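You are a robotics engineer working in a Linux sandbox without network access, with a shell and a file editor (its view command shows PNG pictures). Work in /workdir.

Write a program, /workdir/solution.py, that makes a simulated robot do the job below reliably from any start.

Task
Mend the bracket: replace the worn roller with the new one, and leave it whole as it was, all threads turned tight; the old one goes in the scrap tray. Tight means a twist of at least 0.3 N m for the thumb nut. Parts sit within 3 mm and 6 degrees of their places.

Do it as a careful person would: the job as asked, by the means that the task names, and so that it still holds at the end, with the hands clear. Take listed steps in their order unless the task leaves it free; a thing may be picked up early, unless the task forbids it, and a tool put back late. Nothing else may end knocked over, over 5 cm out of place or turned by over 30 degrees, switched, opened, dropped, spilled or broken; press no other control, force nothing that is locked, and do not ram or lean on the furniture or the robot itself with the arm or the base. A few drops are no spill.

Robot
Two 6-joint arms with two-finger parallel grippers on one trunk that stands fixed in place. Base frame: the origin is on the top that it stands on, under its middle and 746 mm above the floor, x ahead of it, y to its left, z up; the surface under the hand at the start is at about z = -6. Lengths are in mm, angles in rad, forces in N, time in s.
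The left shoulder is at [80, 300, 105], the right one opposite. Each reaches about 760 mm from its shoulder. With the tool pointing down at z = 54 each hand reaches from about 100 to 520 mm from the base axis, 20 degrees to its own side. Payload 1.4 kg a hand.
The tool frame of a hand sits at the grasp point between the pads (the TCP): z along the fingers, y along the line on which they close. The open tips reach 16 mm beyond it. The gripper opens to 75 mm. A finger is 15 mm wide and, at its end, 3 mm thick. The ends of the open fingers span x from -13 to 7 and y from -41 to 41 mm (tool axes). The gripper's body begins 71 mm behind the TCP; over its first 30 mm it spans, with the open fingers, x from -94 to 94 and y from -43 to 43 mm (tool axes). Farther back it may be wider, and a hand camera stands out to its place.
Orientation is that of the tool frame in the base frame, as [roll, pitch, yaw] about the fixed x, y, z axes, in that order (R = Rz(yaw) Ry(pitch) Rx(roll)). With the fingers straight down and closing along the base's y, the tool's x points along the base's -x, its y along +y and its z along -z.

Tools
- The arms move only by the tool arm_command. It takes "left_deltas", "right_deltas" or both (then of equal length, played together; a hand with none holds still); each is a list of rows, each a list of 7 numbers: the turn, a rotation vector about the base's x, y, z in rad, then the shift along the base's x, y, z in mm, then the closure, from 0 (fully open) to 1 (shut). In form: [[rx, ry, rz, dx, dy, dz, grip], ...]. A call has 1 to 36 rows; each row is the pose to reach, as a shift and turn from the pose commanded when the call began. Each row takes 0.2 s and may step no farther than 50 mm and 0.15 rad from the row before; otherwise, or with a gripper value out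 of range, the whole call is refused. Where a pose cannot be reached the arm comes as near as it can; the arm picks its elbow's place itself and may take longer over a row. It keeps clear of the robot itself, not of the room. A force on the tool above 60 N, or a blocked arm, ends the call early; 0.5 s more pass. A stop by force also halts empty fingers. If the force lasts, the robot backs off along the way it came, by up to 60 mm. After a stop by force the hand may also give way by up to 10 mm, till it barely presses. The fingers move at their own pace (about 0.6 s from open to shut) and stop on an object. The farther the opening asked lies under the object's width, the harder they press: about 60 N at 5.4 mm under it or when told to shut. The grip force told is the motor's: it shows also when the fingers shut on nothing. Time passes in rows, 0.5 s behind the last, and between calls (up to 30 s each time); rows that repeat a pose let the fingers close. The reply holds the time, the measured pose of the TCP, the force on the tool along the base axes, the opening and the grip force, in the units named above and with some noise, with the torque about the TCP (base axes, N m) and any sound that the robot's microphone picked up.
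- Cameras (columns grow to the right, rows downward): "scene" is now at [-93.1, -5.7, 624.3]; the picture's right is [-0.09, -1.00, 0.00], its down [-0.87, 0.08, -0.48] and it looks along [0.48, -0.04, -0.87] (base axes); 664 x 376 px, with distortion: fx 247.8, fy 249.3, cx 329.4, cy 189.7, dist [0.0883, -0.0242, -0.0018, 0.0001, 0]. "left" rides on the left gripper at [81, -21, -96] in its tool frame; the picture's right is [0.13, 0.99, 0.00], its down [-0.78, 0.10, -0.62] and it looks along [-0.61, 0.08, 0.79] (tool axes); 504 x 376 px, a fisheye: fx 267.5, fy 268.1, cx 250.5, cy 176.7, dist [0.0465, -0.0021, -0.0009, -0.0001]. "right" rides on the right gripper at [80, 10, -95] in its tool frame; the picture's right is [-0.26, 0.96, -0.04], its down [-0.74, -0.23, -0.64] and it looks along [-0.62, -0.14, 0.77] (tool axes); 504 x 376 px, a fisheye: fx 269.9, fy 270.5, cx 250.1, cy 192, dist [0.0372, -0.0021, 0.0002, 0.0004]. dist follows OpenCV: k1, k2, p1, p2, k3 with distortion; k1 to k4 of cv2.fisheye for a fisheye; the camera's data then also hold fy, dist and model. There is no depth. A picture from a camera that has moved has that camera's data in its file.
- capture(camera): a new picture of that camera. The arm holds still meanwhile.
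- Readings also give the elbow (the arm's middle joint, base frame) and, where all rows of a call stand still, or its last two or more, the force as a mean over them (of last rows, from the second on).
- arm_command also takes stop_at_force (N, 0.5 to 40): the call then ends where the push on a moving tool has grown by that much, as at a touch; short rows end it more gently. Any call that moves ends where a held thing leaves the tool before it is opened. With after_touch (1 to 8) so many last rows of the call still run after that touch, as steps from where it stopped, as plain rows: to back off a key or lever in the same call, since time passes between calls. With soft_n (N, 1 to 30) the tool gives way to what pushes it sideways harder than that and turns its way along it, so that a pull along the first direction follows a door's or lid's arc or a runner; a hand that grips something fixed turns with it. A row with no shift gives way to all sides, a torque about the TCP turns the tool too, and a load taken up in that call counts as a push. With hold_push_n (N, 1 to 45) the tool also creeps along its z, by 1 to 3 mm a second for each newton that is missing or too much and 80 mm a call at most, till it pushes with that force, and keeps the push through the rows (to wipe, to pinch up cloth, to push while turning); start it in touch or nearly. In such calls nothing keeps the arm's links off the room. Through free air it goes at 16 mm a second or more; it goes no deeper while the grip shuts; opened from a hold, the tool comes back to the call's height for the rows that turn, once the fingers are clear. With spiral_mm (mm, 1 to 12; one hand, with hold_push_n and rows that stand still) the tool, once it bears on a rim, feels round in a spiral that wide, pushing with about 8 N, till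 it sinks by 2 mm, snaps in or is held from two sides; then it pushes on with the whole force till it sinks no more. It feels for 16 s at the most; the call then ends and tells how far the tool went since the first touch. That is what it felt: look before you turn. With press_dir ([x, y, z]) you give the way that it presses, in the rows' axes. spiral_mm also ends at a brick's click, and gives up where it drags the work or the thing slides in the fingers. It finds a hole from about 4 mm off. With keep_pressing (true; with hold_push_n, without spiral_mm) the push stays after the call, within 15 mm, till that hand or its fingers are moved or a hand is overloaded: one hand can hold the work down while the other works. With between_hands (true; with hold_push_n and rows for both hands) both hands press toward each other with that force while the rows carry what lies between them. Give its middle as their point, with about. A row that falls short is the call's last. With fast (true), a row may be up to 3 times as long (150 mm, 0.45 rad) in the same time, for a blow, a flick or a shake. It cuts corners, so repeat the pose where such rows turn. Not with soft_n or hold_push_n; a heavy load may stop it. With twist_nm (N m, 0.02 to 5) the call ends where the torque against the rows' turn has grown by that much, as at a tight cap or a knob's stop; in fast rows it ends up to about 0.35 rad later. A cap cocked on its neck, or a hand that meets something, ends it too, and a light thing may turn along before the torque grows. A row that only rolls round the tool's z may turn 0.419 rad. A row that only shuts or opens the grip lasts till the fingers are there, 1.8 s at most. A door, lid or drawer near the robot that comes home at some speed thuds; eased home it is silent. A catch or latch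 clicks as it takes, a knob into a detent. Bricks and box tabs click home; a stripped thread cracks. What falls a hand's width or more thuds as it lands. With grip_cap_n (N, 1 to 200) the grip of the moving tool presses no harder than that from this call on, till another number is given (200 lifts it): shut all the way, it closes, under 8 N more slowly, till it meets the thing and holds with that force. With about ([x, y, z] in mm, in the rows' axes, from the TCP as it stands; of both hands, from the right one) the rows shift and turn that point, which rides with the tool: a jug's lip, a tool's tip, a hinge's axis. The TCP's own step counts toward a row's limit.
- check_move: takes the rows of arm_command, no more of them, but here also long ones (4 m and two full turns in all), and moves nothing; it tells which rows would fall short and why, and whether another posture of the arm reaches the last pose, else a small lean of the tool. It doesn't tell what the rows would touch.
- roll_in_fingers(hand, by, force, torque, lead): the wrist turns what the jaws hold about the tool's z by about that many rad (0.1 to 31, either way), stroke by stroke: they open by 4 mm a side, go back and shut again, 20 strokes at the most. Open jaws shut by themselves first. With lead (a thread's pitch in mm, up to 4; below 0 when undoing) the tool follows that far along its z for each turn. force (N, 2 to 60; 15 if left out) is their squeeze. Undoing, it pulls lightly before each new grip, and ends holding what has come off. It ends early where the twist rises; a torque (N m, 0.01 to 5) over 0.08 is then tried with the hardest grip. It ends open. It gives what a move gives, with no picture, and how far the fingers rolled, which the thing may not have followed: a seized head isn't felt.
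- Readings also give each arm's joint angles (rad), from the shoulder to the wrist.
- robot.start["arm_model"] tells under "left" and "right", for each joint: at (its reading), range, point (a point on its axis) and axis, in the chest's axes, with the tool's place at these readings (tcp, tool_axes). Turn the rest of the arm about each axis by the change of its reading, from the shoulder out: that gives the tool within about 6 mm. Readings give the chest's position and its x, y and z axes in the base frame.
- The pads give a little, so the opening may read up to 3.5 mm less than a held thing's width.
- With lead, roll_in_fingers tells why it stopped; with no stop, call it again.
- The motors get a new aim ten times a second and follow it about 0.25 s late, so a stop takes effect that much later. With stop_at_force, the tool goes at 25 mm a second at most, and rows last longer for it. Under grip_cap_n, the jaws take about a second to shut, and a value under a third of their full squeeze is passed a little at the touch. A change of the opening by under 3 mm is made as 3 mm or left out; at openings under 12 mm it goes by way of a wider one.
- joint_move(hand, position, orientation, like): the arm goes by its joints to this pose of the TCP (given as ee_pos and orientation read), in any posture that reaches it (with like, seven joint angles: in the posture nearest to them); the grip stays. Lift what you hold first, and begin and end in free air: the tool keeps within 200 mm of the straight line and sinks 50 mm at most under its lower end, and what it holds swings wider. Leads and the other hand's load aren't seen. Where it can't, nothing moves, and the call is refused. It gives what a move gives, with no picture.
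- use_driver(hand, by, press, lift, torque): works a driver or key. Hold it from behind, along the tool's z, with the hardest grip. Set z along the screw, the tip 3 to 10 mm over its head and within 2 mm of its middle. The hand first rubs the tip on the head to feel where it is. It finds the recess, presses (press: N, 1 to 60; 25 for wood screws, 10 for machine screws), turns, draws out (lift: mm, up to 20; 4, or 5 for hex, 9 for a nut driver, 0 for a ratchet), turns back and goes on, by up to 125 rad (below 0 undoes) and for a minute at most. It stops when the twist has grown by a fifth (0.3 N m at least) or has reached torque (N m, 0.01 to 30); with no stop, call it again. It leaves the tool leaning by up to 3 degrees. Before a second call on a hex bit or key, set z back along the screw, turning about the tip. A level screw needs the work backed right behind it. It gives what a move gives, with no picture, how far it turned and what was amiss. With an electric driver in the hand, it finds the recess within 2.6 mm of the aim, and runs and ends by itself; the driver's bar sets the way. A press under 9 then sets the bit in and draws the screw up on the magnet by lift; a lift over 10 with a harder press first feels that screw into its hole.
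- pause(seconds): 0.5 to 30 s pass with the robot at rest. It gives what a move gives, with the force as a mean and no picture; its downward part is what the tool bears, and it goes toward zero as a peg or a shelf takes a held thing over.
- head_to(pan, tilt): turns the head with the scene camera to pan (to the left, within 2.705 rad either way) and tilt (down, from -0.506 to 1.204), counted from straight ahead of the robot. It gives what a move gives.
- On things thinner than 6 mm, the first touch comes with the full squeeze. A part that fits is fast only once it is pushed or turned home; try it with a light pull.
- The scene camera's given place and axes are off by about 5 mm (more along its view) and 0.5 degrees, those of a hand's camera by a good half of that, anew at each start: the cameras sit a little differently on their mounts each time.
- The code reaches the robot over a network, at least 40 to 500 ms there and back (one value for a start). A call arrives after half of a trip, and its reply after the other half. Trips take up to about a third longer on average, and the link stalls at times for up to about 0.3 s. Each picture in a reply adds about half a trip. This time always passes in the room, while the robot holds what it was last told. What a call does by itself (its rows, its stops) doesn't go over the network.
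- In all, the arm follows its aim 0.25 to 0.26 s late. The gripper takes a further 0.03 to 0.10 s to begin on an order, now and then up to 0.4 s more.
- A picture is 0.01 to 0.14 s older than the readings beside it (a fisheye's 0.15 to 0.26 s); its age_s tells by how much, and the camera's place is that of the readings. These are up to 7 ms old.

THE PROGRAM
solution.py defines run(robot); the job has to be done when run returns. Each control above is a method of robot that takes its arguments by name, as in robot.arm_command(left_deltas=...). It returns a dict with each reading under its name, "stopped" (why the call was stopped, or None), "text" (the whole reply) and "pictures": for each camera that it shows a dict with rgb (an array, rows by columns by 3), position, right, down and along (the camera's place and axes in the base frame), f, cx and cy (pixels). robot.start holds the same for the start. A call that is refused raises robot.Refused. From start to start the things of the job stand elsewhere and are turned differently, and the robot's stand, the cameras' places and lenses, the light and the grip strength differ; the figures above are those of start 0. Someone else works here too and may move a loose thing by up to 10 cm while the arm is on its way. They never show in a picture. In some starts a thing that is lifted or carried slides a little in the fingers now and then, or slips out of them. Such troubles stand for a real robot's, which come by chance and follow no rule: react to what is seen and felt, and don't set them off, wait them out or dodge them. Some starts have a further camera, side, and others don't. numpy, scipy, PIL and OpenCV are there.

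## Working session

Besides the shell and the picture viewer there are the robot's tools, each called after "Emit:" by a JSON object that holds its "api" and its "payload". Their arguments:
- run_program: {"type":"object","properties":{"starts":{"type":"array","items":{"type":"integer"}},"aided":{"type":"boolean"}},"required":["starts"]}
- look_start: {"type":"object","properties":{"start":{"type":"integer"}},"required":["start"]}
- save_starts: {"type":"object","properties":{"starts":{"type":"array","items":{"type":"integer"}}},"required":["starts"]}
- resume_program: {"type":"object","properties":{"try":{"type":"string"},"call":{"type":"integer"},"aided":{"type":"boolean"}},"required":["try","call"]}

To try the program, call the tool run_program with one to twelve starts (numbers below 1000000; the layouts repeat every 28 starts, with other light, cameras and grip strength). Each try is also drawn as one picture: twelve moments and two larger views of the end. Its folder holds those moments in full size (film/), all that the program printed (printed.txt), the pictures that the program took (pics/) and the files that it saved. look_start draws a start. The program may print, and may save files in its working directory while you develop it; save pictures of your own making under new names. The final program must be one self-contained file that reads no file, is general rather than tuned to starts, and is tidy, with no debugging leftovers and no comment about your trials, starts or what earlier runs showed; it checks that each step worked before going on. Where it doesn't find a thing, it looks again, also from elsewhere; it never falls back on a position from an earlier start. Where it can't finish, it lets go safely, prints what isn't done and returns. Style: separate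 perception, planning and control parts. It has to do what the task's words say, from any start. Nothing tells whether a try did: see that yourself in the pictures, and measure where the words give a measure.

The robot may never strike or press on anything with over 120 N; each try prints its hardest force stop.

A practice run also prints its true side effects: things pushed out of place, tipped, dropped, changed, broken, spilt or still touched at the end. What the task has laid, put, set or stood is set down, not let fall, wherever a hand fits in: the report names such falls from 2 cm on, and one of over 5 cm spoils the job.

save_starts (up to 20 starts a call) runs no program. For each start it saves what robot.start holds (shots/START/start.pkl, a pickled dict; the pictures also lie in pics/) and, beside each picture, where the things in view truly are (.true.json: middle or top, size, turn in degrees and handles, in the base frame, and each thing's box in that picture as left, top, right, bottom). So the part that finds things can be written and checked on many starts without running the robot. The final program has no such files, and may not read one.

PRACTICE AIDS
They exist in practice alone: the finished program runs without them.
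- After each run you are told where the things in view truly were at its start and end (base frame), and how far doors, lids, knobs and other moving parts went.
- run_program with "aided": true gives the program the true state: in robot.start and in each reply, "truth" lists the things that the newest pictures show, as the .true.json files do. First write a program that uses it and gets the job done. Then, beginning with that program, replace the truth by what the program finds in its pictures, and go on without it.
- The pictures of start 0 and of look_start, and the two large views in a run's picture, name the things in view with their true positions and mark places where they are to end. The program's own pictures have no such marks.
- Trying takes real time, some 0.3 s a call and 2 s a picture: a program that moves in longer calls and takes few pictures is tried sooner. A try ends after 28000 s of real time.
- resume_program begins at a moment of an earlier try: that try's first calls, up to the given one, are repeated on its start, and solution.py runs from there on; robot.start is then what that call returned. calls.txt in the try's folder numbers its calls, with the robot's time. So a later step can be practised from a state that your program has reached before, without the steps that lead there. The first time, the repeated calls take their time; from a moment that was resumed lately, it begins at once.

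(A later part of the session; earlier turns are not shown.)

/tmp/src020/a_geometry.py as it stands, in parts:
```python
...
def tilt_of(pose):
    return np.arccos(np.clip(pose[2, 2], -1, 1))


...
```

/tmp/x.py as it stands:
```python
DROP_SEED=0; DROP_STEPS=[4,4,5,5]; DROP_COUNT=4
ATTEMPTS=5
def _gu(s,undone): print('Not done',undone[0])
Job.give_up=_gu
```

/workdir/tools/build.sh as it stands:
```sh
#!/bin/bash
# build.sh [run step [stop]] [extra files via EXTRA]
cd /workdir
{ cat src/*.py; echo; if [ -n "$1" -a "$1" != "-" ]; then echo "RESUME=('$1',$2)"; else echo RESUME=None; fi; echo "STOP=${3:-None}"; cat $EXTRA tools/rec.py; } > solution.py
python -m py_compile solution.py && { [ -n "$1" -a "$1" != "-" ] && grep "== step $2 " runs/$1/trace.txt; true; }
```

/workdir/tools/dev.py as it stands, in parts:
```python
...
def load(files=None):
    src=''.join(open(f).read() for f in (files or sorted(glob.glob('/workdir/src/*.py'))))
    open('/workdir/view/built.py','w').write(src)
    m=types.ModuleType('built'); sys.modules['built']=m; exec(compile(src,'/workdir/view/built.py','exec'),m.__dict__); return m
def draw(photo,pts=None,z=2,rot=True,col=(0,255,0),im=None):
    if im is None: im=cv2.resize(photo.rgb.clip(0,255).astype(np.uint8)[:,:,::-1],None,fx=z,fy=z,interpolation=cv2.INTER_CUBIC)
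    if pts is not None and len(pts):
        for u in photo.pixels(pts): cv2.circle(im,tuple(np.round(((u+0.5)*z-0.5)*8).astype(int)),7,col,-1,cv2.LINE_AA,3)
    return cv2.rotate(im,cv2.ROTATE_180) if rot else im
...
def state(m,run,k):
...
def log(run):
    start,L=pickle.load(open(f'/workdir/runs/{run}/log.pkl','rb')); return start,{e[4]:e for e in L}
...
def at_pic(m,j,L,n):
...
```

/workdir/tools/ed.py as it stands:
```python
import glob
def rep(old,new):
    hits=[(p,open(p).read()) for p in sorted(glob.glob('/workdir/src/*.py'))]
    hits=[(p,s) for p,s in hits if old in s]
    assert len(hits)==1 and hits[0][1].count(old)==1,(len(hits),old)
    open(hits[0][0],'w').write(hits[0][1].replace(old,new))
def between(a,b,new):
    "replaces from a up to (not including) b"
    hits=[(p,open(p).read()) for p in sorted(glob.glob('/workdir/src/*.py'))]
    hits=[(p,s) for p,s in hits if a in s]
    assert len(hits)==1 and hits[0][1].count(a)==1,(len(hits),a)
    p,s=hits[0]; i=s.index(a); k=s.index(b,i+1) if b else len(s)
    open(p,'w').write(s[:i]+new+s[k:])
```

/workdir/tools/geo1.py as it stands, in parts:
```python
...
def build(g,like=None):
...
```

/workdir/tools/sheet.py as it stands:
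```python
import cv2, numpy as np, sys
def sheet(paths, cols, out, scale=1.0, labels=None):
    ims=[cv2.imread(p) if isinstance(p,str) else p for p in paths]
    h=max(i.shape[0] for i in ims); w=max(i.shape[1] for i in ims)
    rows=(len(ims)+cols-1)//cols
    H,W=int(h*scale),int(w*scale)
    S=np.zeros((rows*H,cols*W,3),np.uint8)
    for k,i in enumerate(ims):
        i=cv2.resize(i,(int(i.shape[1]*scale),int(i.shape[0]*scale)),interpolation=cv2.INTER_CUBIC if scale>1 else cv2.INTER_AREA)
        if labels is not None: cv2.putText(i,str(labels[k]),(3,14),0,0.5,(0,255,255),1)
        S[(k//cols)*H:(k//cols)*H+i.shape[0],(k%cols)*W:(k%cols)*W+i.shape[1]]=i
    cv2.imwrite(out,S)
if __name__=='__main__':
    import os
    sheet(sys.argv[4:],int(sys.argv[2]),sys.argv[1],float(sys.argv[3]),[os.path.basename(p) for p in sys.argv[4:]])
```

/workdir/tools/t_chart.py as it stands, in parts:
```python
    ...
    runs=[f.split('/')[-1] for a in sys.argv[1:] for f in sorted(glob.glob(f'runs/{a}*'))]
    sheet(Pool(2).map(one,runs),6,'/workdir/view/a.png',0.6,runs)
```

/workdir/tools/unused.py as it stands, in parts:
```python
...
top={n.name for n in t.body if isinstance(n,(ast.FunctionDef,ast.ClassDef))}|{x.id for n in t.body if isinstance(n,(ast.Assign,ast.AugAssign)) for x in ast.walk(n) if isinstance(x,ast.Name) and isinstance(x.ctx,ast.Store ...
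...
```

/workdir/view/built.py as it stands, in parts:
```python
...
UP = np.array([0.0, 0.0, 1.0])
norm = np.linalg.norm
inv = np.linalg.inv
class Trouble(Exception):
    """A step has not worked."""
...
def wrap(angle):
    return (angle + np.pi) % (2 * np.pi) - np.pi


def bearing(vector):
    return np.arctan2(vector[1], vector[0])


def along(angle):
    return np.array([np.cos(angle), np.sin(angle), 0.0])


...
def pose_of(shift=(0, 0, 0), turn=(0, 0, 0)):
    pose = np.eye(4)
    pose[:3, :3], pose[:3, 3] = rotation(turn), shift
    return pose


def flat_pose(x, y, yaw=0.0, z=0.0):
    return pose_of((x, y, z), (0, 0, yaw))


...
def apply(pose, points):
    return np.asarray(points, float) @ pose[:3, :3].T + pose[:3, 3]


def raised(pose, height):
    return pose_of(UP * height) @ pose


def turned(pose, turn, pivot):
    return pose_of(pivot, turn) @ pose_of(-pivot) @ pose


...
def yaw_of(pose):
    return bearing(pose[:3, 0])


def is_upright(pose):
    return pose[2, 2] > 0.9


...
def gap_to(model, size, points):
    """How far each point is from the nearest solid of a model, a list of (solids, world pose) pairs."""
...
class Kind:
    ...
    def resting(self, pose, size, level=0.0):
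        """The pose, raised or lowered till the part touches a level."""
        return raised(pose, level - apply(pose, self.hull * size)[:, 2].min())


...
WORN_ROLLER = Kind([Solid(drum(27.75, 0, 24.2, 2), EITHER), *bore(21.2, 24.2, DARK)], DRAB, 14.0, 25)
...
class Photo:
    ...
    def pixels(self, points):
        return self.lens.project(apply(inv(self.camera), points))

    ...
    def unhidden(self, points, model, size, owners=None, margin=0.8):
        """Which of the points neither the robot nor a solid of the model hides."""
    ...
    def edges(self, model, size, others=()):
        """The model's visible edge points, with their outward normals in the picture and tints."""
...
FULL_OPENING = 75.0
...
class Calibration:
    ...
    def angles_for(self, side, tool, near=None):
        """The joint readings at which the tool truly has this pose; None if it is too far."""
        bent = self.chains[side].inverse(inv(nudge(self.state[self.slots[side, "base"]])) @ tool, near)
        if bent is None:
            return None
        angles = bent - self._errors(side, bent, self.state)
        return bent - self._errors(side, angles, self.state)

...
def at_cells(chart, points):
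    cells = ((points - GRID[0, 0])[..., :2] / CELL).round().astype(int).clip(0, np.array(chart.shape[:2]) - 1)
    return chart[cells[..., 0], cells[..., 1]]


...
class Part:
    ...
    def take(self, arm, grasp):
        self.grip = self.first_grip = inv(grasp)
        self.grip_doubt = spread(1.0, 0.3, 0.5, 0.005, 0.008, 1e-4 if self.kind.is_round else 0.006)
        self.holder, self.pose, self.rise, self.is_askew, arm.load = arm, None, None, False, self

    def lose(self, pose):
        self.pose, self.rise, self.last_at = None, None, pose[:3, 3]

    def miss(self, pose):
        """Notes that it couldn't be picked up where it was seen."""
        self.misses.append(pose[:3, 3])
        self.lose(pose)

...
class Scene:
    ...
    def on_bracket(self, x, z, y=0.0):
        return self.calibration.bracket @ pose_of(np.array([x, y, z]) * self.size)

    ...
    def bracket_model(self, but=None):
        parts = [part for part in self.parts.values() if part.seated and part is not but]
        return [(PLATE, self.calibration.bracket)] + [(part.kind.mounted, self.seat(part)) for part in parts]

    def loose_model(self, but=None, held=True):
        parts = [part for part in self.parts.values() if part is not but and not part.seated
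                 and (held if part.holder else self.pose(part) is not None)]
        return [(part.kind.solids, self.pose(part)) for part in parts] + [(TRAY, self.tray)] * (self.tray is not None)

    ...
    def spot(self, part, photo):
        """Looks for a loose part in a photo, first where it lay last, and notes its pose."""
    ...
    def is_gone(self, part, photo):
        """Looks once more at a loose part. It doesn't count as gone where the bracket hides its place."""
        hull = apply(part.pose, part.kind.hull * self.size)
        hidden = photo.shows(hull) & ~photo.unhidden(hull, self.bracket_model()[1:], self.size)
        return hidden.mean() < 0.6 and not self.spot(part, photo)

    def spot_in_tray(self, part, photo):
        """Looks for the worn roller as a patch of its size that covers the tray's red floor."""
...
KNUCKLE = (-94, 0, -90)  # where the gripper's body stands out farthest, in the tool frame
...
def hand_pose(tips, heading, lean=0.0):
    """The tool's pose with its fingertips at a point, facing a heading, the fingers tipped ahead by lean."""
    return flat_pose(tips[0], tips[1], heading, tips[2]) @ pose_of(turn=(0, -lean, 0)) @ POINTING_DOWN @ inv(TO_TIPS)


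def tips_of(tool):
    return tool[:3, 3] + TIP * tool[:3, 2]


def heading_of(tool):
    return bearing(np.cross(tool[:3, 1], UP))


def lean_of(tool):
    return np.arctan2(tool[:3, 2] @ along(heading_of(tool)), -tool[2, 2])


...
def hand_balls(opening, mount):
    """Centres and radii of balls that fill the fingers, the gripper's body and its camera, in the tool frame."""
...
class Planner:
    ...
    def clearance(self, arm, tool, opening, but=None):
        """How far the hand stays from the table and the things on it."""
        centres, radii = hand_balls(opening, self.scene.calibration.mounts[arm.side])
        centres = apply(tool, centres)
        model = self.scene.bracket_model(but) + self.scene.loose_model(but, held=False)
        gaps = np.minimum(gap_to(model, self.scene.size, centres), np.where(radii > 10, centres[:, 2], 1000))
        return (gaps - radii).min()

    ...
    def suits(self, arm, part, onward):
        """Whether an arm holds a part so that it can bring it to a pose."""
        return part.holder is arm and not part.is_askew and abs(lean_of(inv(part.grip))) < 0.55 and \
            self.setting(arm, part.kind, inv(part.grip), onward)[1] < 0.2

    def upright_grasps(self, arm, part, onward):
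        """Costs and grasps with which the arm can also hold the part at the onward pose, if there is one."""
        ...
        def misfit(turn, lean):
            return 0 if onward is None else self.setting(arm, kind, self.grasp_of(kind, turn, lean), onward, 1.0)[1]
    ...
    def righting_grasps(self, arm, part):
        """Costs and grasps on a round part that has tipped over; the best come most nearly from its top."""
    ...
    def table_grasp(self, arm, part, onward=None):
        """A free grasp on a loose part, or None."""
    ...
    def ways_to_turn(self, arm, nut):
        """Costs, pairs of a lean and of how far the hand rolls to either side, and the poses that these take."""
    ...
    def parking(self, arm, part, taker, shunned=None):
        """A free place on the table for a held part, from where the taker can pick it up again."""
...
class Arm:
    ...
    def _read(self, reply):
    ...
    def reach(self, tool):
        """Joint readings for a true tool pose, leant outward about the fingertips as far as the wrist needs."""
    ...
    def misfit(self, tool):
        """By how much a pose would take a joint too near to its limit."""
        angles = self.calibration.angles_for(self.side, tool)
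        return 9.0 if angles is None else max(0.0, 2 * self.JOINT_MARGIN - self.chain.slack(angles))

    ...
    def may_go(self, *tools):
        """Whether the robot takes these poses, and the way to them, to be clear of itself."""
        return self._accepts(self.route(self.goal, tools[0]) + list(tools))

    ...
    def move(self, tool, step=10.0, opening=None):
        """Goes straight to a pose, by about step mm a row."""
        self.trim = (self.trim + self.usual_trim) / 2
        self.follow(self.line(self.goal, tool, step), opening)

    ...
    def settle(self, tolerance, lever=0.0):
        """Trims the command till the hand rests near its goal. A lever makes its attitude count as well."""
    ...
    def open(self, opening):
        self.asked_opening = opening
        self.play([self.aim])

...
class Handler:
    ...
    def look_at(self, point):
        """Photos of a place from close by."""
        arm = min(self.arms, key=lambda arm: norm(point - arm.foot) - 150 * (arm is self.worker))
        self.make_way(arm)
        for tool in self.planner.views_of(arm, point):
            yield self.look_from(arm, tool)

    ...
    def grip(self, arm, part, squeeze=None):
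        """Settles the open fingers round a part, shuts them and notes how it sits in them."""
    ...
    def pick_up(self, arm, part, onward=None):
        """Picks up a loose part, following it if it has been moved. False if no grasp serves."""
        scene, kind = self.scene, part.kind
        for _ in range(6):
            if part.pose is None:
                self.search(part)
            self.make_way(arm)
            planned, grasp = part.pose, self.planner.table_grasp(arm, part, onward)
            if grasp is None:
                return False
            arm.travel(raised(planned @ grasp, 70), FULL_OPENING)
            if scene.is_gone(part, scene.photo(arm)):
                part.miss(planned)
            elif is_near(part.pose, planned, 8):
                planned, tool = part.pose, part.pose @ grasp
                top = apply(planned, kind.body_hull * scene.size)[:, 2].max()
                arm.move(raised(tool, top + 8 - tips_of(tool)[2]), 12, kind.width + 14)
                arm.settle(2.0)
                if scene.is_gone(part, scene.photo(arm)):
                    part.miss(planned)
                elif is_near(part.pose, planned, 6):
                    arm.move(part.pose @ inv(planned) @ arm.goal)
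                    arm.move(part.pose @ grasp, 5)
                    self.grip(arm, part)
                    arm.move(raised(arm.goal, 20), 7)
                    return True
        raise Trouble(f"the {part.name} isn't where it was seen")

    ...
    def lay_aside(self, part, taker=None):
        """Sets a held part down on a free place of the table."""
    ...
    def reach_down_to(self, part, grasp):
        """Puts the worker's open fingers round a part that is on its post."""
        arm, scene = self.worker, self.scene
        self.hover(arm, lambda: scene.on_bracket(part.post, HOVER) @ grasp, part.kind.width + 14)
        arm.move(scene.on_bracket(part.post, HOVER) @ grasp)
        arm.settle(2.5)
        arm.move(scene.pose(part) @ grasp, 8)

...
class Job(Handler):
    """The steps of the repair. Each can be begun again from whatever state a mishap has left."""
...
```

```bash
cd /workdir && grep -n "is_crowded" src/*.py && cat > tools/t_fallen.py <<'EOF'
import sys; sys.path.insert(0,'tools')
from dev import *
m=load(); ims=[]
for a in sys.argv[1:]:
    r,n,k,name=a.split(':'); run=glob.glob(f'runs/{r}')[0][5:] if '_' in r else f'030_start{r}'; n=int(n)
    j=state(m,run,int(k)); sc=j.scene; s,L=log(run)
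    part=[p for p in sc.parts.values() if name in p.name][0]; part.rise=None; part.pose=None
    ph=at_pic(m,j,L,n); ok=sc.spot(part,ph); P=part.pose
    im=cv2.resize(ph.rgb.clip(0,255).astype(np.uint8)[:,:,::-1],None,fx=2,fy=2,interpolation=cv2.INTER_CUBIC)
    if ok:
        e=m.Rotation.from_matrix(P[:3,:3]).as_euler('xyz'); print(a,P[:3,3],'rpy',e)
        pts=ph.edges([(part.kind.solids,P)],sc.size)[0]; im=draw(ph,pts[::2],im=im,rot=False)
        c=(ph.pixels(pts).mean(0)*2).astype(int); c=np.clip(c,170,np.array(im.shape[1::-1])-170)
        im=im[c[1]-170:c[1]+170,c[0]-170:c[0]+170]
    im=cv2.resize(cv2.rotate(im,cv2.ROTATE_180),(340,340)); cv2.putText(im,a,(3,14),0,0.5,(0,255,255)); ims.append(im)
while len(ims)%4: ims.append(ims[0]*0)
cv2.imwrite('view/a.png',np.vstack([np.hstack(ims[i:i+4]) for i in range(0,len(ims),4)]))
EOF
python tools/t_fallen.py 224:308:4:idler 225:341:4:idler 227:296:4:idler 228:353:4:idler 229:430:5:brace 230:282:4:idler 231:338:4:idler 233:404:4:idler
```

```text
src/m_arm.py:38:    def is_crowded(self):
src/n_job.py:24:            if arm.is_crowded and not arm.may_go(arm.rest):
src/n_job.py:32:            if arm.is_crowded:
224:308:4:idler [ 232.63 -276.34    8.16] rpy [-0.66 -0.02  2.83]
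225:341:4:idler [ 138.03 -153.67   36.35] rpy [ 3.07 -0.32 -2.06]
227:296:4:idler [ 274.01 -285.24   37.53] rpy [ 3.1  -0.31  1.7 ]
228:353:4:idler [ 127.56 -414.92   34.59] rpy [ 3.08 -0.29  2.78]
229:430:5:brace [ 352.95 -354.56   -1.11] rpy [ 0.    0.   -2.34]
230:282:4:idler [ 241.59 -278.82   15.93] rpy [-1.57  0.1  -1.99]
231:338:4:idler [ 250.3  -357.49    8.85] rpy [-0.85 -0.    3.05]
233:404:4:idler [ 340.54 -261.08   -1.22] rpy [0.   0.   1.55]
```

View /workdir/view/a.png

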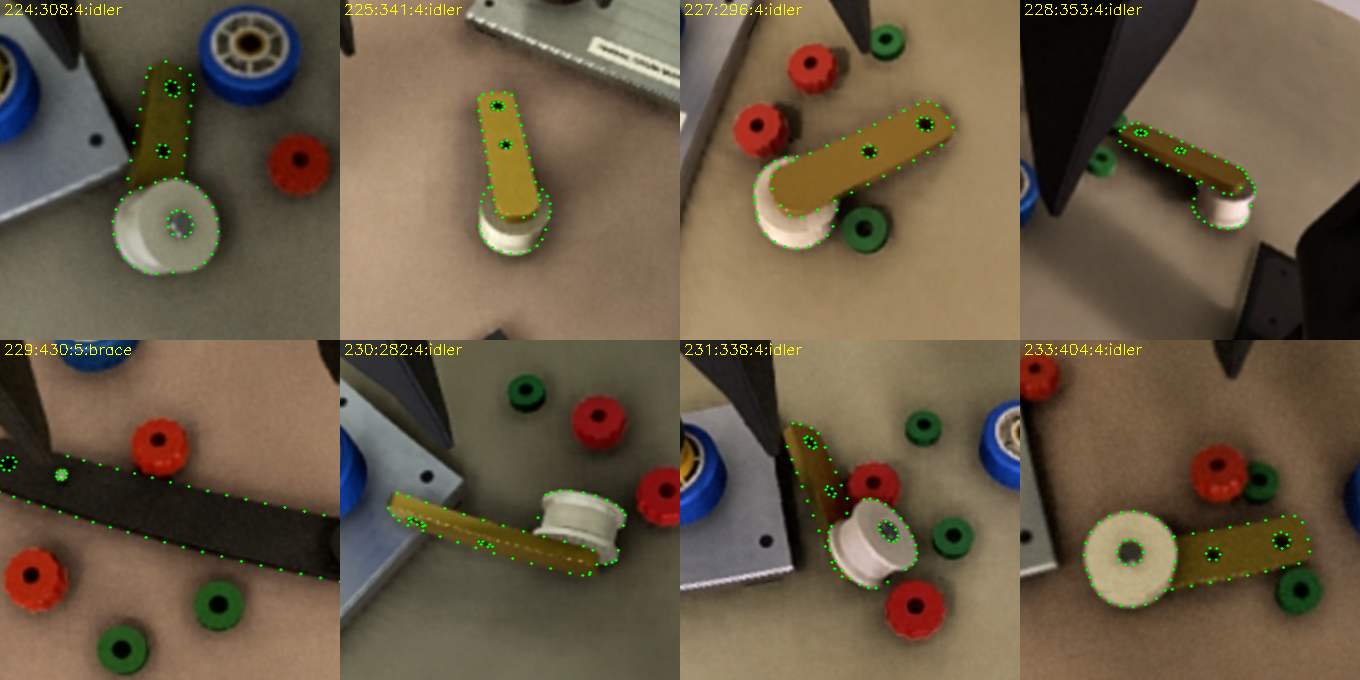

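```bash
cd /workdir && grep -n "def is_upright" -A3 src/*.py; python - <<'EOF'
import sys; sys.path.insert(0,'tools')
from ed import rep,between
between('''    def span(self, grasp):
        """Its size between''','''    def resting(''','''    def across(self, grasp):
        """The line in its frame along which the fingers of a tool at this pose come to hold it."""
        x, y, z = grasp[:3, 1]
        axis = np.array([x, y, 0] if self.is_round else [0, y * (abs(y) > 0.45), z * (abs(z) > 0.3)])
        return axis / norm(axis)

    def span(self, grasp):
        return self.width if self.is_round else np.ptp(self.body_hull @ self.across(grasp))

    def pinched(self, grasp, size):
        """A tool's pose in the part's frame once the fingers have squared and centred it."""
        fingers, axis, point = grasp[:3, 1], self.across(grasp), self.waist * size
        grasp = turned(grasp, np.cross(fingers, axis) / np.sinc(np.arccos(min(fingers @ axis, 1)) / np.pi), point)
        grasp = pose_of(axis * (axis @ (point - grasp[:3, 3]))) @ grasp
        return flat_pose(0, 0, np.pi / 2 - bearing(axis)) @ grasp if self.is_round else grasp

''')
rep("        self.grip_point = np.array([grip_x, 0.0, grip_height])\n","        self.grip_point, self.waist = np.array([grip_x, 0.0, grip_height]), np.array([grip_x, 0.0, body.middle[2]])\n")
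between('''    def righting_grasps(''','''    def table_grasp(''','''    def righting_grasps(self, arm, part):
        """Costs and grasps on a part that has tipped over; the best come most nearly from its top."""
        kind, pose, size = part.kind, part.pose, self.scene.size
        middle = apply(pose, kind.waist * size)
        middle[2] = max(middle[2], apply(pose, kind.hull * size)[:, 2].min() + 7)
        if not kind.is_round:
            facing, rolls, leans, tilts = yaw_of(pose), (0, np.pi), (0, 0.3, -0.3), (0, 0.25, -0.25)
        elif abs(pose[2, 2]) < 0.5:
            facing, rolls, leans, tilts = bearing(pose[:3, 2]), (0, np.pi), (0.7, -0.7, 0.55, -0.55, 0), [0]
        else:
            facing, rolls, leans, tilts = bearing(middle - arm.foot), self.rolls(), (0.7, -0.7, 0.55, -0.55), [0]
        for roll, lean, tilt in itertools.product(rolls, leans, tilts):
            grasp = inv(pose) @ turned(hand_pose(middle, facing + roll, lean), along(facing) * tilt, middle)
            skew = norm(grasp[:3, 1] - kind.across(grasp))
            depth = 3 + 10 * abs(grasp[1, 1] * grasp[2, 1])  # deeper where they have to meet two opposite edges
            yield np.arccos(np.clip(-grasp[2, 2], -1, 1)) + 2 * skew, grasp @ pose_of(depth * UP)

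''')
rep("if onward is None and part.kind.is_round else []","if onward is None else []")
rep('''        lean = lean_of(grasp)
        if abs(lean) < 0.83:''','''        lean, tilt = lean_of(grasp), np.arctan2(grasp[1, 2], -grasp[2, 2])
        if not part.kind.is_round and abs(tilt) > 0.3:  # a long part is rolled over, with the fingers pointing outward
            most = 1.2 if abs(tilt) > 2 else 0.9
            pose = pose_of(turn=(np.clip(tilt, -most, most) - tilt, 0, 0)) @ centred
            return pose, wrap(heading_of(pose @ grasp) - bearing((pose @ grasp)[:3, 2])) * np.array([1, 0.8, 0.6])
        if abs(lean) < 0.83:''')
rep('''        tilt, most = (np.pi / 2, 0.6 + part.kind.width / 200) if abs(lean) > 1.1 else (0.0, 0.65)
        hand_lean = np.clip(lean - np.sign(lean) * tilt, -most, most)''','''        left_over, most = (np.pi / 2, 0.6 + part.kind.width / 200) if abs(lean) > 1.1 else (0.0, 0.65)
        hand_lean = np.clip(lean - np.sign(lean) * left_over, -most, most)''')
rep("yaw = bearing(spot - arm.foot) + roll - heading_of(grasp)","yaw = bearing(spot - arm.foot) + roll - heading_of(lie @ grasp)")
rep('''    def take(self, arm, grasp):
''','''    def take(self, arm, grasp):
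        self.is_askew = self.pose is not None and not is_upright(self.pose)
''')
rep("self.holder, self.pose, self.rise, self.is_askew, arm.load = arm, None, None, False, self","self.holder, self.pose, self.rise, arm.load = arm, None, None, self")
between('''    def is_gone(''','''    def spot_in_tray(''','''    def is_gone(self, part, photo):
        """Looks once more at a loose part. It doesn't count as gone where its place is hidden."""
        hull, others = apply(part.pose, part.kind.hull * self.size), self.bracket_model() + self.loose_model(but=part)
        return photo.unhidden(hull, others, self.size).mean() > 0.3 and not self.spot(part, photo)

    def neighbours(self, part, reach):
        """The loose parts that lie within a reach of where this one is gripped, the nearest first."""
        gaps = {other: gap_to([(other.kind.solids, other.pose)], self.size, apply(part.pose, part.kind.waist))
                for other in self.parts.values() if other is not part and other.pose is not None}
        return [other for other in sorted(gaps, key=gaps.get) if gaps[other] < reach and other.kind is not WORN_ROLLER]

''')
rep('''            raise Trouble(f"the {part.name} can't be found")
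''','''            raise Trouble(f"the {part.name} can't be found")
        self.review(scene.neighbours(part, np.ptp(part.kind.hull[:, 0]) / 2 + 40), apply(part.pose, part.kind.waist))

    def review(self, parts, point):
        """Looks how some parts round a place lie, after another has fallen among them."""
        for photo in itertools.islice(self.look_at(point), 1 if parts else 0):
            for part in parts:
                if self.scene.is_gone(part, photo):
                    part.lose(part.pose)
''')
rep('''        arm.move(raised(arm.goal, 45), 12)
        if not scene.spot''','''        if abs(arm.goal[2, 1]) > 0.3:  # one finger lies under the part
            arm.move(arm.goal @ pose_of(-35 * UP), 6)
        arm.move(raised(arm.goal, 45), 12)
        if not scene.spot''')
between('''    def fetch(self, arm, part, onward):''','''    def reach_down_to(''','''    def pick_up_somehow(self, part):
        hands = sorted(self.arms, key=lambda hand: norm(part.pose[:3, 3] - hand.foot))
        return any(self.pick_up(hand, part) for hand in hands)

    def fetch(self, arm, part, onward):
        """Gets a loose part into an arm's fingers; if need be, by way of other places and moving what hems it in."""
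        for _ in range(8):
            if self.planner.suits(arm, part, onward):
                return
            if part.holder:
                self.lay_aside(part, arm)
            if not (self.pick_up(arm, part, onward) or self.pick_up_somehow(part)):
                neighbours = self.scene.neighbours(part, part.kind.width / 2 + 35)
                lifted = next((near for near in neighbours if near.pose is not None and self.pick_up_somehow(near)), None)
                if not lifted:
                    part.miss(part.pose)
                    break
                self.lay_aside(lifted)
        raise Trouble(f"the {part.name} is out of reach")

''')
EOF
python tools/unused.py; cat > tools/t_right.py <<'EOF'
import sys,time; sys.path.insert(0,'tools')
from dev import *
m=load()
for a in sys.argv[1:]:
    r,n,k,name=a.split(':'); run=r if '_' in r else f'030_start{r}'; n=int(n)
    j=state(m,run,int(k)); sc=j.scene; pl=j.planner; s,L=log(run)
    part=[p for p in sc.parts.values() if name in p.name][0]; part.rise=None; part.pose=None; kind=part.kind
    ph=at_pic(m,j,L,n); sc.spot(part,ph)
    rpy=lambda P:m.Rotation.from_matrix(P[:3,:3]).as_euler('xyz')
    print(a,rpy(part.pose))
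    for o in sc.neighbours(part,np.ptp(kind.hull[:,0])/2+40):
        p0=o.pose[:3,3]; g=sc.is_gone(o,ph); print('   nb',o.name,p0,'gone' if g else o.pose[:3,3]-p0)
        if g:o.lose(o.pose)
    for it in range(3):
        for arm in j.arms:
            g=pl.table_grasp(arm,part)
            if g is not None: break
        if g is None:
            print('   no grasp',[(o.name,pl.table_grasp(j.arms[0],o) is not None) for o in sc.neighbours(part,kind.width/2+35)]); break
        T=part.pose@g; print('   grasp',arm.side,'tips',m.tips_of(T),'z',T[:3,2],'rel',g[:3,2],'span',round(kind.span(g),1))
        part.take(arm,kind.pinched(g,sc.size)); t=time.time()
        try: pose=pl.parking(arm,part,j.worker)
        except m.Trouble as e: print('  ',e); break
        T=pose@m.inv(part.grip); print('   park',pose[:3,3],rpy(pose),'tips',m.tips_of(T),'z',T[:3,2],'clear',round(pl.clearance(arm,T,40,part),1),'q',arm.reach(T),round(time.time()-t,1))
        part.holder=arm.load=None; roll=rpy(pose)[0]
        if abs(roll)<0.75: break
        part.pose=kind.resting(m.flat_pose(*pose[:2,3],m.yaw_of(pose))@m.pose_of(turn=(0,-0.1,0))@m.pose_of(turn=(np.sign(roll)*np.pi/2,0,0)),sc.size)
EOF
python tools/t_right.py 224:308:4:idler 225:341:4:idler 227:296:4:idler 228:353:4:idler 229:430:5:brace 230:282:4:idler 231:338:4:idler 233:404:4:idler
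```

```text
src/a_geometry.py:89:def is_upright(pose):
src/a_geometry.py-90-    return pose[2, 2] > 0.9
src/a_geometry.py-91-
src/a_geometry.py-92-
unused ['_', '__init__', 'run']
2376 lines; long: [1970]
224:308:4:idler [-0.66 -0.02  2.83]
   nb thumb nut [ 263.17 -318.61   -2.17] [ -5.03 -83.39   1.05]
   nb new roller [ 335.85 -354.22    0.06] [-7.12  2.99 -0.02]
   nb thumb nut [ 263.65 -378.01   -1.82] [-0.33 19.11 -0.21]
   no grasp [('new roller', True)]
225:341:4:idler [ 3.07 -0.32 -2.06]
   grasp right tips [168.53 -99.02   6.9 ] z [ 0.35  0.15 -0.93] rel [-0.57 -0.29  0.77] span 26.9
   there is no free place for the idler arm
227:296:4:idler [ 3.1  -0.31  1.7 ]
   nb thumb nut [ 298.81 -307.28   -1.37] [25.27 17.79 -0.07]
   nb bush [ 251.82 -317.56   -0.05] [-1.38 -0.19 -0.03]
   nb thumb nut [ 346.99 -330.03   -0.89] [ 0.66 -0.47 -0.49]
   nb bush [ 348.12 -378.33   -0.05] [-0.11  0.15 -0.13]
   grasp right tips [ 282.39 -348.51   10.33] z [ 0.04 -0.29 -0.96] rel [-0.57 -0.04  0.82] span 25.7
   park [ 274.84 -411.82   29.61] [1.94 0.   1.96] tips [ 306.51 -473.49   27.19] z [ 0.92 -0.24 -0.3 ] clear 5.6 q [-1.2   0.15  3.   -1.11  0.69  0.97] 5.0
   grasp right tips [ 303.76 -473.07   12.45] z [ 0.11 -0.27 -0.96] rel [-0.39 -0.92 -0.  ] span 8.0
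   park [  84.39 -156.77    7.65] [ 0.67  0.   -2.67] tips [ 142.95 -121.42    8.94] z [ 0.02  0.82 -0.57] clear 13.1 q [ 0.32 -0.51  2.95  0.23  0.68  0.27] 2.4
228:353:4:idler [ 3.08 -0.29  2.78]
   nb bush [ 228.8  -449.57   -0.4 ] [0. 0. 0.]
   nb bush [ 227.51 -401.47    0.33] [-1.74 -1.58  0.01]
   nb thumb nut [ 275.82 -427.21   -0.49] [0. 0. 0.]
   grasp right tips [ 187.3  -436.96    8.6 ] z [ 0.28 -0.1  -0.96] rel [-0.56 -0.05  0.83] span 25.7
   park [ 151.93 -408.05   29.32] [1.94 0.   1.45] tips [ 150.06 -476.76   26.86] z [ 0.7  -0.64 -0.3 ] clear 5.5 q [-2.23 -0.31  2.98  0.15  0.3   0.11] 3.6
   grasp right tips [ 147.81 -474.12   12.17] z [ 0.  0. -1.] rel [-0.1 -1.  -0. ] span 8.0
   park [  18.89 -141.9     7.58] [ 0.67  0.   -2.5 ] tips [ 69.42 -98.06   8.7 ] z [-0.39  0.68 -0.62] clear 15.2 q [ 0.72 -0.35  2.83  0.35  0.65  0.31] 0.3
229:430:5:brace [ 0.    0.   -2.34]
   nb thumb nut [ 349.73 -341.69   -0.56] [ 34.97 -25.02  -0.67]
   nb bush [ 299.22 -353.28   -0.78] [-0.98 -0.33  0.13]
   nb thumb nut [ 347.99 -281.85   -0.65] [-1.29 -0.26 -0.28]
   nb bush [ 300.36 -305.58   -0.2 ] [-0.77 -0.19  0.11]
   nb new roller [ 481.28 -365.92    0.28] [ 0.63 -2.1  -0.51]
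   nb idler arm [ 289.04 -190.62   -0.2 ] [ 0.31  0.62 -1.68]
   no grasp [('thumb nut', True), ('bush', True)]
230:282:4:idler [-1.57  0.1  -1.99]
   nb thumb nut [ 324.49 -295.18   -0.56] [ 2.63 -0.5  -0.26]
   nb bush [ 360.87 -258.57    0.6 ] [-0.3  -0.44 -0.2 ]
   nb thumb nut [ 274.76 -318.71   -0.32] [ 0.27 -0.32 -0.21]
   grasp right tips [ 273.08 -218.37   19.56] z [ 0.12  0.27 -0.96] rel [-0.2   0.98  0.  ] span 8.0
   park [ 184.72 -502.67    7.7 ] [-0.67  0.   -1.86] tips [ 208.69 -438.76    8.88] z [ 0.79 -0.03 -0.61] clear 6.7 q [-1.64 -0.05  2.66  0.52  0.68  0.11] 3.8
231:338:4:idler [-0.85 -0.    3.05]
   nb thumb nut [ 298.9  -390.33   -1.14] [-2.15 -0.38 -0.18]
   nb bush [ 323.57 -438.52    0.89] [-1.1  -0.27 -0.13]
   nb thumb nut [ 238.44 -366.4    -2.06] [-12.23  -9.59   0.04]
   nb bush [ 252.56 -414.85   -0.1 ] [-0.61 -0.22 -0.04]
   no grasp [('thumb nut', True)]
233:404:4:idler [0.   0.   1.55]
   nb bush [ 357.79 -330.34   -2.63] gone
   nb bush [ 311.11 -354.66   -1.97] [-0.77 -3.11 -0.29]
   nb thumb nut [ 299.67 -306.78   -3.14] [ 82.2  -24.78   2.44]
   nb thumb nut [ 347.39 -282.1    -1.42] [0. 0. 0.]
   nb new roller [ 356.56 -435.33    0.02] [-12.58   9.76  -0.06]
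   grasp right tips [ 339.11 -330.74    2.07] z [ 0.  0. -1.] rel [ 0.  0. -1.] span 25.7
   park [ 268.43 -183.26    0.  ] [ 0.    0.   -1.68] tips [ 276.   -114.      3.28] z [ 0.  0. -1.] clear 17.9 q [ 0.81  0.28  1.93  0.92  1.55 -0.7 ] 0.2
```

```bash
cd /workdir && cat > /tmp/p.py <<'EOF'
import sys,time; sys.path.insert(0,'tools')
from dev import *
m=load()
j=state(m,'030_start225',4); arm=j.arms[0]; pl=j.planner; print(arm.chain.limits.T)
for tilt,z in ((1.2,27),(0.9,9)):
  for r in (300,340,380,420,460,500):
    out=[]
    for sg in (1,-1):
      for f in (1,0.7):
        sw=-0.6; tips=arm.foot+m.along(sw)*r+m.UP*z; h=sw-sg*np.pi/2*f
        T=m.turned(m.hand_pose(tips,h),m.along(h)*tilt*sg,tips)
        q=j.scene.calibration.angles_for('right',T)
        out.append(f"{arm.misfit(T):.2f} c{pl.clearance(arm,T,40):.0f} {'' if q is None or sg<0 else q.round(1)}")
    print(tilt,r,' | '.join(out))
EOF
python /tmp/p.py
```

```text
[[-2.58 -1.54  0.03 -1.54  0.03 -2.06]
 [ 3.02  2.06  3.05  1.54  3.11  2.06]]
1.2 300 0.21 c9 [-1.   0.1  3.2 -1.4  1.2  1.4] | 0.00 c9 [-1.3  0.1  2.9 -0.7  0.6  0.9] | 0.22 c0  | 0.00 c0 
1.2 340 0.06 c9 [-0.9  0.2  3.1 -1.3  1.3  1.5] | 0.00 c9 [-1.2  0.2  2.8 -0.8  0.6  1. ] | 0.07 c5  | 0.00 c9 
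1.2 380 0.00 c9 [-0.8  0.2  2.9 -1.3  1.3  1.5] | 0.00 c9 [-1.1  0.3  2.6 -0.8  0.7  1.1] | 0.00 c9  | 0.00 c9 
1.2 420 0.00 c9 [-0.8  0.3  2.8 -1.2  1.4  1.5] | 0.00 c9 [-1.   0.4  2.5 -0.8  0.8  1.2] | 0.00 c9  | 0.00 c-11 
1.2 460 0.00 c9 [-0.8  0.4  2.6 -1.1  1.4  1.5] | 0.00 c9 [-1.   0.5  2.3 -0.8  0.8  1.2] | 0.00 c6  | 0.00 c-9 
1.2 500 0.00 c9 [-0.8  0.5  2.4 -1.   1.4  1.5] | 0.00 c9 [-0.9  0.6  2.2 -0.7  0.8  1.2] | 0.00 c-2  | 0.00 c6 
0.9 300 0.00 c15 [-0.9 -0.3  3.  -0.4  1.3  1.4] | 0.00 c15 [-1.1 -0.1  2.7 -0.2  0.8  0.8] | 0.00 c11  | 0.00 c7 
0.9 340 0.00 c15 [-0.9 -0.1  2.9 -0.5  1.4  1.4] | 0.00 c15 [-1.1  0.1  2.6 -0.2  0.9  0.9] | 0.00 c15  | 0.00 c15 
0.9 380 0.00 c15 [-0.8  0.   2.7 -0.6  1.4  1.5] | 0.00 c15 [-1.   0.2  2.5 -0.3  0.9  1. ] | 0.00 c15  | 0.00 c15 
0.9 420 0.00 c15 [-0.8  0.2  2.6 -0.5  1.4  1.5] | 0.00 c15 [-0.9  0.3  2.3 -0.2  0.9  1. ] | 0.00 c15  | 0.00 c-7 
0.9 460 0.00 c15 [-0.8  0.3  2.4 -0.5  1.4  1.5] | 0.00 c15 [-0.9  0.4  2.1 -0.2  1.   1. ] | 0.00 c9  | 0.00 c4 
0.9 500 0.00 c15 [-0.7  0.4  2.2 -0.4  1.4  1.5] | 0.00 c15 [-0.9  0.5  2.  -0.2  1.   1.1] | 0.00 c6  | 0.00 c15 
```

```bash
cd /workdir && python - <<'EOF'
import sys; sys.path.insert(0,'tools')
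from ed import rep,between
between('''    def righting_grasps(''','''    def ways_to_turn(''','''    def righting_grasps(self, arm, part):
        """Costs and grasps on a round part that has tipped over; the best come most nearly from its top."""
        pose, on_side = part.pose, abs(part.pose[2, 2]) < 0.5
        middle = apply(pose, part.kind.middle * self.scene.size)
        middle[2] = max(middle[2], apply(pose, part.kind.hull * self.scene.size)[:, 2].min() + 7)
        facing, rolls = (bearing(pose[:3, 2]), (0, np.pi)) if on_side else (bearing(middle - arm.foot), self.rolls())
        for roll, lean in itertools.product(rolls, (0.7, -0.7, 0.55, -0.55) + (0,) * int(on_side)):
            grasp = inv(pose) @ hand_pose(middle, facing + roll, lean) @ pose_of(3 * UP)
            yield abs(lean_of(grasp)), grasp

    def makeshift_grasps(self, part):
        """Costs and grasps from above on a long part, however it lies; the best meet two faces squarely."""
        kind, pose, facing = part.kind, part.pose, yaw_of(part.pose)
        for shift, roll, lean, tilt in itertools.product((0, 15, -20), (0, np.pi), (0, 0.3, -0.3), (0, 0.25, -0.25)):
            middle = apply(pose, (kind.waist + [shift, 0, 0]) * self.scene.size)
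            grasp = inv(pose) @ turned(hand_pose(middle, facing + roll, lean), along(facing) * tilt, middle)
            skew = norm(grasp[:3, 1] - kind.across(grasp)) + abs(grasp[0, 2])
            depth = 3 + 10 * abs(grasp[1, 1] * grasp[2, 1])  # more where the pads have to meet two opposite edges
            cost = 2 + abs(tilt_of(grasp)) + 2 * skew + abs(shift) / 50
            yield cost, grasp @ pose_of(min(depth, middle[2] - 2.5) * UP)

    def table_grasp(self, arm, part, onward=None):
        """A free grasp on a loose part, or None. Without an onward pose, any that lifts it will do."""
        kind, room, options = part.kind, self.scene.room(), []
        grasps = list(self.upright_grasps(arm, part, onward)) if is_upright(part.pose) else []
        if onward is None and not (kind.is_round and grasps):
            grasps += self.righting_grasps(arm, part) if kind.is_round else self.makeshift_grasps(part)
        for cost, grasp in grasps:
            tool = part.pose @ grasp
            crowding = max(0, 30 - at_cells(room, apply(tool, KNUCKLE)))
            clearance = self.clearance(arm, tool, min(FULL_OPENING, kind.span(grasp) + 14), part)
            if clearance > 1:
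                options.append((cost + crowding / 100 + 1 / min(clearance, 12), grasp))
        for _, grasp in sorted(options, key=score_of):
            if arm.misfit(part.pose @ grasp) == 0 and arm.may_go(raised(part.pose @ grasp, 40), part.pose @ grasp):
                return grasp
        return None

''')
rep('''def drawn_in(arm''','''def tilt_of(grasp):
    """How far a tool is rolled about a part's length, from straight over its top."""
    return np.arctan2(grasp[1, 2], -grasp[2, 2])


def drawn_in(arm''')
rep("lean, tilt = lean_of(grasp), np.arctan2(grasp[1, 2], -grasp[2, 2])","lean, tilt = lean_of(grasp), tilt_of(grasp)")
rep("most = 1.2 if abs(tilt) > 2 else 0.9","most = 1.15 if abs(tilt) > 2 else 0.9")
rep("np.array([1, 0.8, 0.6])","np.array([1, 0.8])")
rep('''        self.is_askew = self.pose is not None and not is_upright(self.pose)
''','')
rep("self.holder, self.pose, self.rise, arm.load = arm, None, None, self","self.holder, self.pose, self.rise, self.is_askew, arm.load = arm, None, None, False, self")
rep('''                    self.grip(arm, part)
                    arm.move(raised(arm.goal, 20), 7)''','''                    self.grip(arm, part)
                    part.is_askew = onward is None
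                    arm.move(raised(arm.goal, 20), 7)''')
rep("12, kind.width + 14)\n                arm.settle(2.0)","12, kind.span(grasp) + 14)\n                arm.settle(2.0)")
rep("self.open(part.kind.width + 12)","self.open(part.span + 12)")
rep("self.clearance(arm, tool, kind.width + 14, part) > margin","self.clearance(arm, tool, part.span + 14, part) > margin")
rep('''                neighbours = self.scene.neighbours(part, part.kind.width / 2 + 35)
                lifted = next((near for near in neighbours if near.pose is not None and self.pick_up_somehow(near)), None)
''','''                lifted = next(filter(self.pick_up_somehow, self.scene.neighbours(part, part.kind.width / 2 + 35)), None)
''')
EOF
python tools/unused.py; python tools/t_right.py 224:308:4:idler 225:341:4:idler 227:296:4:idler 228:353:4:idler 229:430:5:brace 230:282:4:idler 231:338:4:idler | grep -v '  nb'
```

```text
unused ['_', '__init__', 'run']
2383 lines; long: []
224:308:4:idler [-0.66 -0.02  2.83]
   no grasp [('new roller', True)]
225:341:4:idler [ 3.07 -0.32 -2.06]
   grasp right tips [ 166.9  -102.08    6.9 ] z [ 0.07 -0.37 -0.93] rel [-0.01 -0.3   0.95] span 26.9
   park [ 325.86 -386.18   22.71] [ 1.68 -0.    1.36] tips [ 320.85 -451.98   19.89] z [ 0.89 -0.2  -0.41] clear 5.9 q [-1.11  0.03  2.99 -0.89  0.77  1.11] 2.9
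   grasp right tips [ 315.72 -450.47   11.91] z [ 0.  0. -1.] rel [-0.1 -1.  -0. ] span 8.0
   park [163.59 -74.7    7.45] [0.67 0.   2.24] tips [ 207.84 -123.35    8.52] z [ 0.67  0.4  -0.62] clear 10.9 q [ 1.63 -0.4   2.93  0.01  2.32 -0.75] 0.3
227:296:4:idler [ 3.1  -0.31  1.7 ]
   grasp right tips [ 282.13 -346.48   10.33] z [-0.04  0.29 -0.96] rel [-0.01 -0.05  1.  ] span 25.7
   park [ 296.78 -515.33   30.61] [-1.99 -0.   -1.8 ] tips [ 318.49 -451.49   27.63] z [ 0.89 -0.2  -0.41] clear 13.5 q [-1.08 -0.03  2.98 -0.81  0.81  1.14] 2.0
   grasp right tips [ 315.66 -451.2    12.32] z [ 0.  0. -1.] rel [-0.1  1.  -0. ] span 8.0
   park [ 225.27 -445.89    7.65] [-0.67 -0.   -2.43] tips [ 279.32 -405.37    8.8 ] z [ 0.59 -0.52 -0.62] clear 7.5 q [ 0.17 -0.44  2.96 -0.08  2.24 -0.8 ] 0.3
228:353:4:idler [ 3.08 -0.29  2.78]
   grasp right tips [ 185.29 -436.22    8.6 ] z [-0.28  0.1  -0.96] rel [ 0.01 -0.06  1.  ] span 25.7
   park [ 114.01 -577.58   30.32] [-1.99  0.   -3.03] tips [ 180.73 -576.73   27.28] z [ 0.09 -0.91 -0.41] clear 11.9 q [-0.68 -0.05  2.98 -0.86  2.25 -1.14] 2.0
   grasp right tips [ 180.1  -573.81   12.17] z [ 0.  0. -1.] rel [-0.1  1.  -0. ] span 8.0
   park [ 105.91 -517.63    7.58] [-0.67  0.   -2.42] tips [ 159.31 -477.35    8.7 ] z [ 0.59 -0.52 -0.62] clear 11.1 q [-1.96 -0.5   2.93  0.25  0.72  0.65] 0.2
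229:430:5:brace [ 0.    0.   -2.34]
   grasp right tips [ 342.78 -364.96    2.5 ] z [ 0.  0. -1.] rel [ 0.  0. -1.] span 29.4
   park [ 240. -150.    0.] [0.   0.   1.69] tips [ 238.21 -135.57    3.61] z [ 0.  0. -1.] clear 33.1 q [ 0.85  0.12  2.16  0.91  1.54 -0.87] 0.3
230:282:4:idler [-1.57  0.1  -1.99]
   grasp right tips [ 273.08 -218.37   19.56] z [ 0.12  0.27 -0.96] rel [-0.2   0.98  0.  ] span 8.0
   park [ 148.59 -489.66    7.7 ] [-0.67  0.   -2.27] tips [ 196.   -440.57    8.88] z [ 0.72 -0.34 -0.61] clear 6.7 q [-1.81 -0.46  2.93  0.34  0.71  0.49] 1.8
231:338:4:idler [-0.85 -0.    3.05]
   no grasp [('thumb nut', True)]
```

```bash
cd /workdir && python - <<'EOF'
import sys; sys.path.insert(0,'tools')
from ed import rep,between
between('''        for hand in (arm, taker):
            way = spots''','''        costs += 3 * np.maximum(0, 60''','''        costs = norm(spots - scene.on_bracket(part.post, 0)[:3, 3], axis=1) / 2
        for hand, radius in ((arm, 300 + 150 * abs((lie @ grasp)[2, 1])), (taker, 300)):
            beyond = norm(spots - hand.foot, axis=1) - radius
            in_reach = (np.abs(beyond - 15) < 125) & (spots[:, 0] > hand.foot[0])
            spots, costs = spots[in_reach], (costs + 2 * np.maximum(0, beyond))[in_reach]
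''')
EOF
cat > /tmp/p.py <<'EOF'
import sys,time; sys.path.insert(0,'tools')
from dev import *
m=load()
for run,n in (('030_start224',308),('030_start231',338)):
    j=state(m,run,4); sc=j.scene; pl=j.planner; s,L=log(run); arm=j.arms[0]
    part=sc.parts[m.IDLER,0]; part.rise=None; kind=part.kind
    ph=at_pic(m,j,L,n); sc.spot(part,ph)
    for o in sc.neighbours(part,100): sc.is_gone(o,ph)
    res=[]
    for c,g in pl.makeshift_grasps(part):
        T=part.pose@g; C,R=m.hand_balls(kind.span(g)+14,sc.calibration.mounts['right']); C=m.apply(T,C)
        model=sc.bracket_model(part)+sc.loose_model(part); G=np.array([m.gap_to([x],sc.size,C)-R for x in model]); i=np.unravel_index(G.argmin(),G.shape)
        res.append((G.min().round(1),round(c,2),m.tips_of(g).round(),g[:3,2].round(2),model[i[0]][1][:3,3].round(),C[i[1]].round(),round(arm.misfit(T),2)))
    for r in sorted(res,key=lambda r:-r[0])[:5]: print(*r)
EOF
python /tmp/p.py;  python tools/t_right.py 225:341:4:idler 227:296:4:idler 228:353:4:idler 230:282:4:idler | grep park
```

```text
2.7 3.46 [-87.   2.  -2.] [-0.32  0.38 -0.87] [ 294. -130.    0.] [ 308. -279.   13.] 0.78
2.6 3.87 [-83.   5.  -0.] [ 0.27  0.76 -0.59] [ 329. -351.    0.] [ 314. -324.   24.] 0.59
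2.1 3.11 [-85.   4.  -1.] [-0.02  0.61 -0.79] [ 329. -351.    0.] [ 309. -327.   20.] 0.73
-0.2 3.96 [-87.   5.  -0.] [-0.32  0.75 -0.58] [ 329. -351.    0.] [ 318. -325.   20.] 0.0
-0.5 3.6 [-83.   4.  -1.] [ 0.27  0.59 -0.76] [ 329. -351.    0.] [ 312. -328.   19.] 0.81
-1.2 2.85 [-67.   6.  -1.] [-0.    0.75 -0.66] [ 297. -391.   -1.] [ 311. -387.   12.] 0.0
-1.3 3.44 [-69.   6.  -1.] [-0.3   0.72 -0.63] [ 297. -391.   -1.] [ 311. -387.   11.] 0.0
-1.6 4.1 [-88.   6.   1.] [-0.3   0.85 -0.43] [ 361. -205.    0.] [ 330. -346.   15.] 1.05
-2.0 2.85 [-67.   6.  -1.] [-0.    0.75 -0.66] [ 297. -391.   -1.] [ 302. -386.   12.] 0.95
-2.0 3.1 [-67.   6.   1.] [-0.    0.89 -0.45] [ 297. -391.   -1.] [ 303. -383.   18.] 1.14
   park [80.55 45.45 22.71] [1.68 0.   2.9 ] tips [146.2   38.8   19.89] z [ 0.23  0.88 -0.41] clear 5.9 q [ 1.14  0.15  2.98 -1.21  1.38  1.52] 1.8
   park [86.08 36.18  7.45] [0.67 0.   2.66] tips [146.42   9.99   8.52] z [ 0.45  0.65 -0.62] clear 10.9 q [ 1.76 -0.02  2.71 -0.35  2.14 -1.06] 0.3
   park [ 334.39 -527.69   30.61] [-1.99  0.   -1.78] tips [ 354.53 -463.33   27.63] z [ 0.9  -0.18 -0.41] clear 13.5 q [-0.97  0.1   2.87 -0.88  0.89  1.21] 1.4
   park [ 281.92 -514.24    7.65] [-0.67  0.   -2.25] tips [ 327.86 -464.73    8.8 ] z [ 0.67 -0.41 -0.62] clear 11.2 q [-0.81 -0.22  2.95 -0.52  1.37  1.51] 0.3
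   park [168.14  25.78  30.32] [-1.99  0.   -0.44] tips [110.92  60.11  27.28] z [ 0.4   0.82 -0.41] clear 13.0 q [ 1.87  0.14  2.76 -0.83  2.21 -1.14] 1.5
   park [ 222.9  -561.91    7.58] [-0.67  0.   -2.5 ] tips [ 279.06 -525.58    8.7 ] z [ 0.55 -0.56 -0.62] clear 9.7 q [-1.12 -0.24  2.93 -0.48  1.3   1.49] 0.3
   park [ 414.16 -373.2     7.7 ] [-0.67  0.   -1.48] tips [ 412.64 -304.96    8.88] z [ 0.75  0.27 -0.61] clear 6.7 q [-0.42  0.07  2.67 -0.41  1.    1.21] 1.4
```

```bash
cd /workdir && cat > tools/lost.py <<'EOF'

# ---- development only: resume in the middle of a step, with the step's part lost under the hand
_td=Job.track_down
def _lost(s,part):
    if LOST:
        _R[0].n=LOST.pop(); r=_R[0]._r.start
        for a in s.arms: a._read(r); a.aim=a.angles; a.asked_opening=a.opening; a.aim_is_unsure=True
        s.worker.goal=s.worker.tool; part.lose(s.worker.tool)
    return _td(s,part)
Job.track_down=_lost
ATTEMPTS=5
def _gu(s,undone): print('Not done',undone[0])
Job.give_up=_gu
EOF
cat > tools/lost.sh <<'EOF'
#!/bin/bash
# lost.sh run step stop [nth slip]
cd /workdir
n=$(grep -B1 'slipped out' runs/$1/trace.txt | grep 'open<let_go' | sed -n "${4:-1}p" | awk '{print $1}')
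echo "LOST=[$n]" > /tmp/x.py; EXTRA="/tmp/x.py tools/lost.py" tools/build.sh $1 $2 $3 >/dev/null; echo call $n
EOF
chmod +x tools/lost.sh; tools/lost.sh 030_start227 4 5
```

```text
call 293
```

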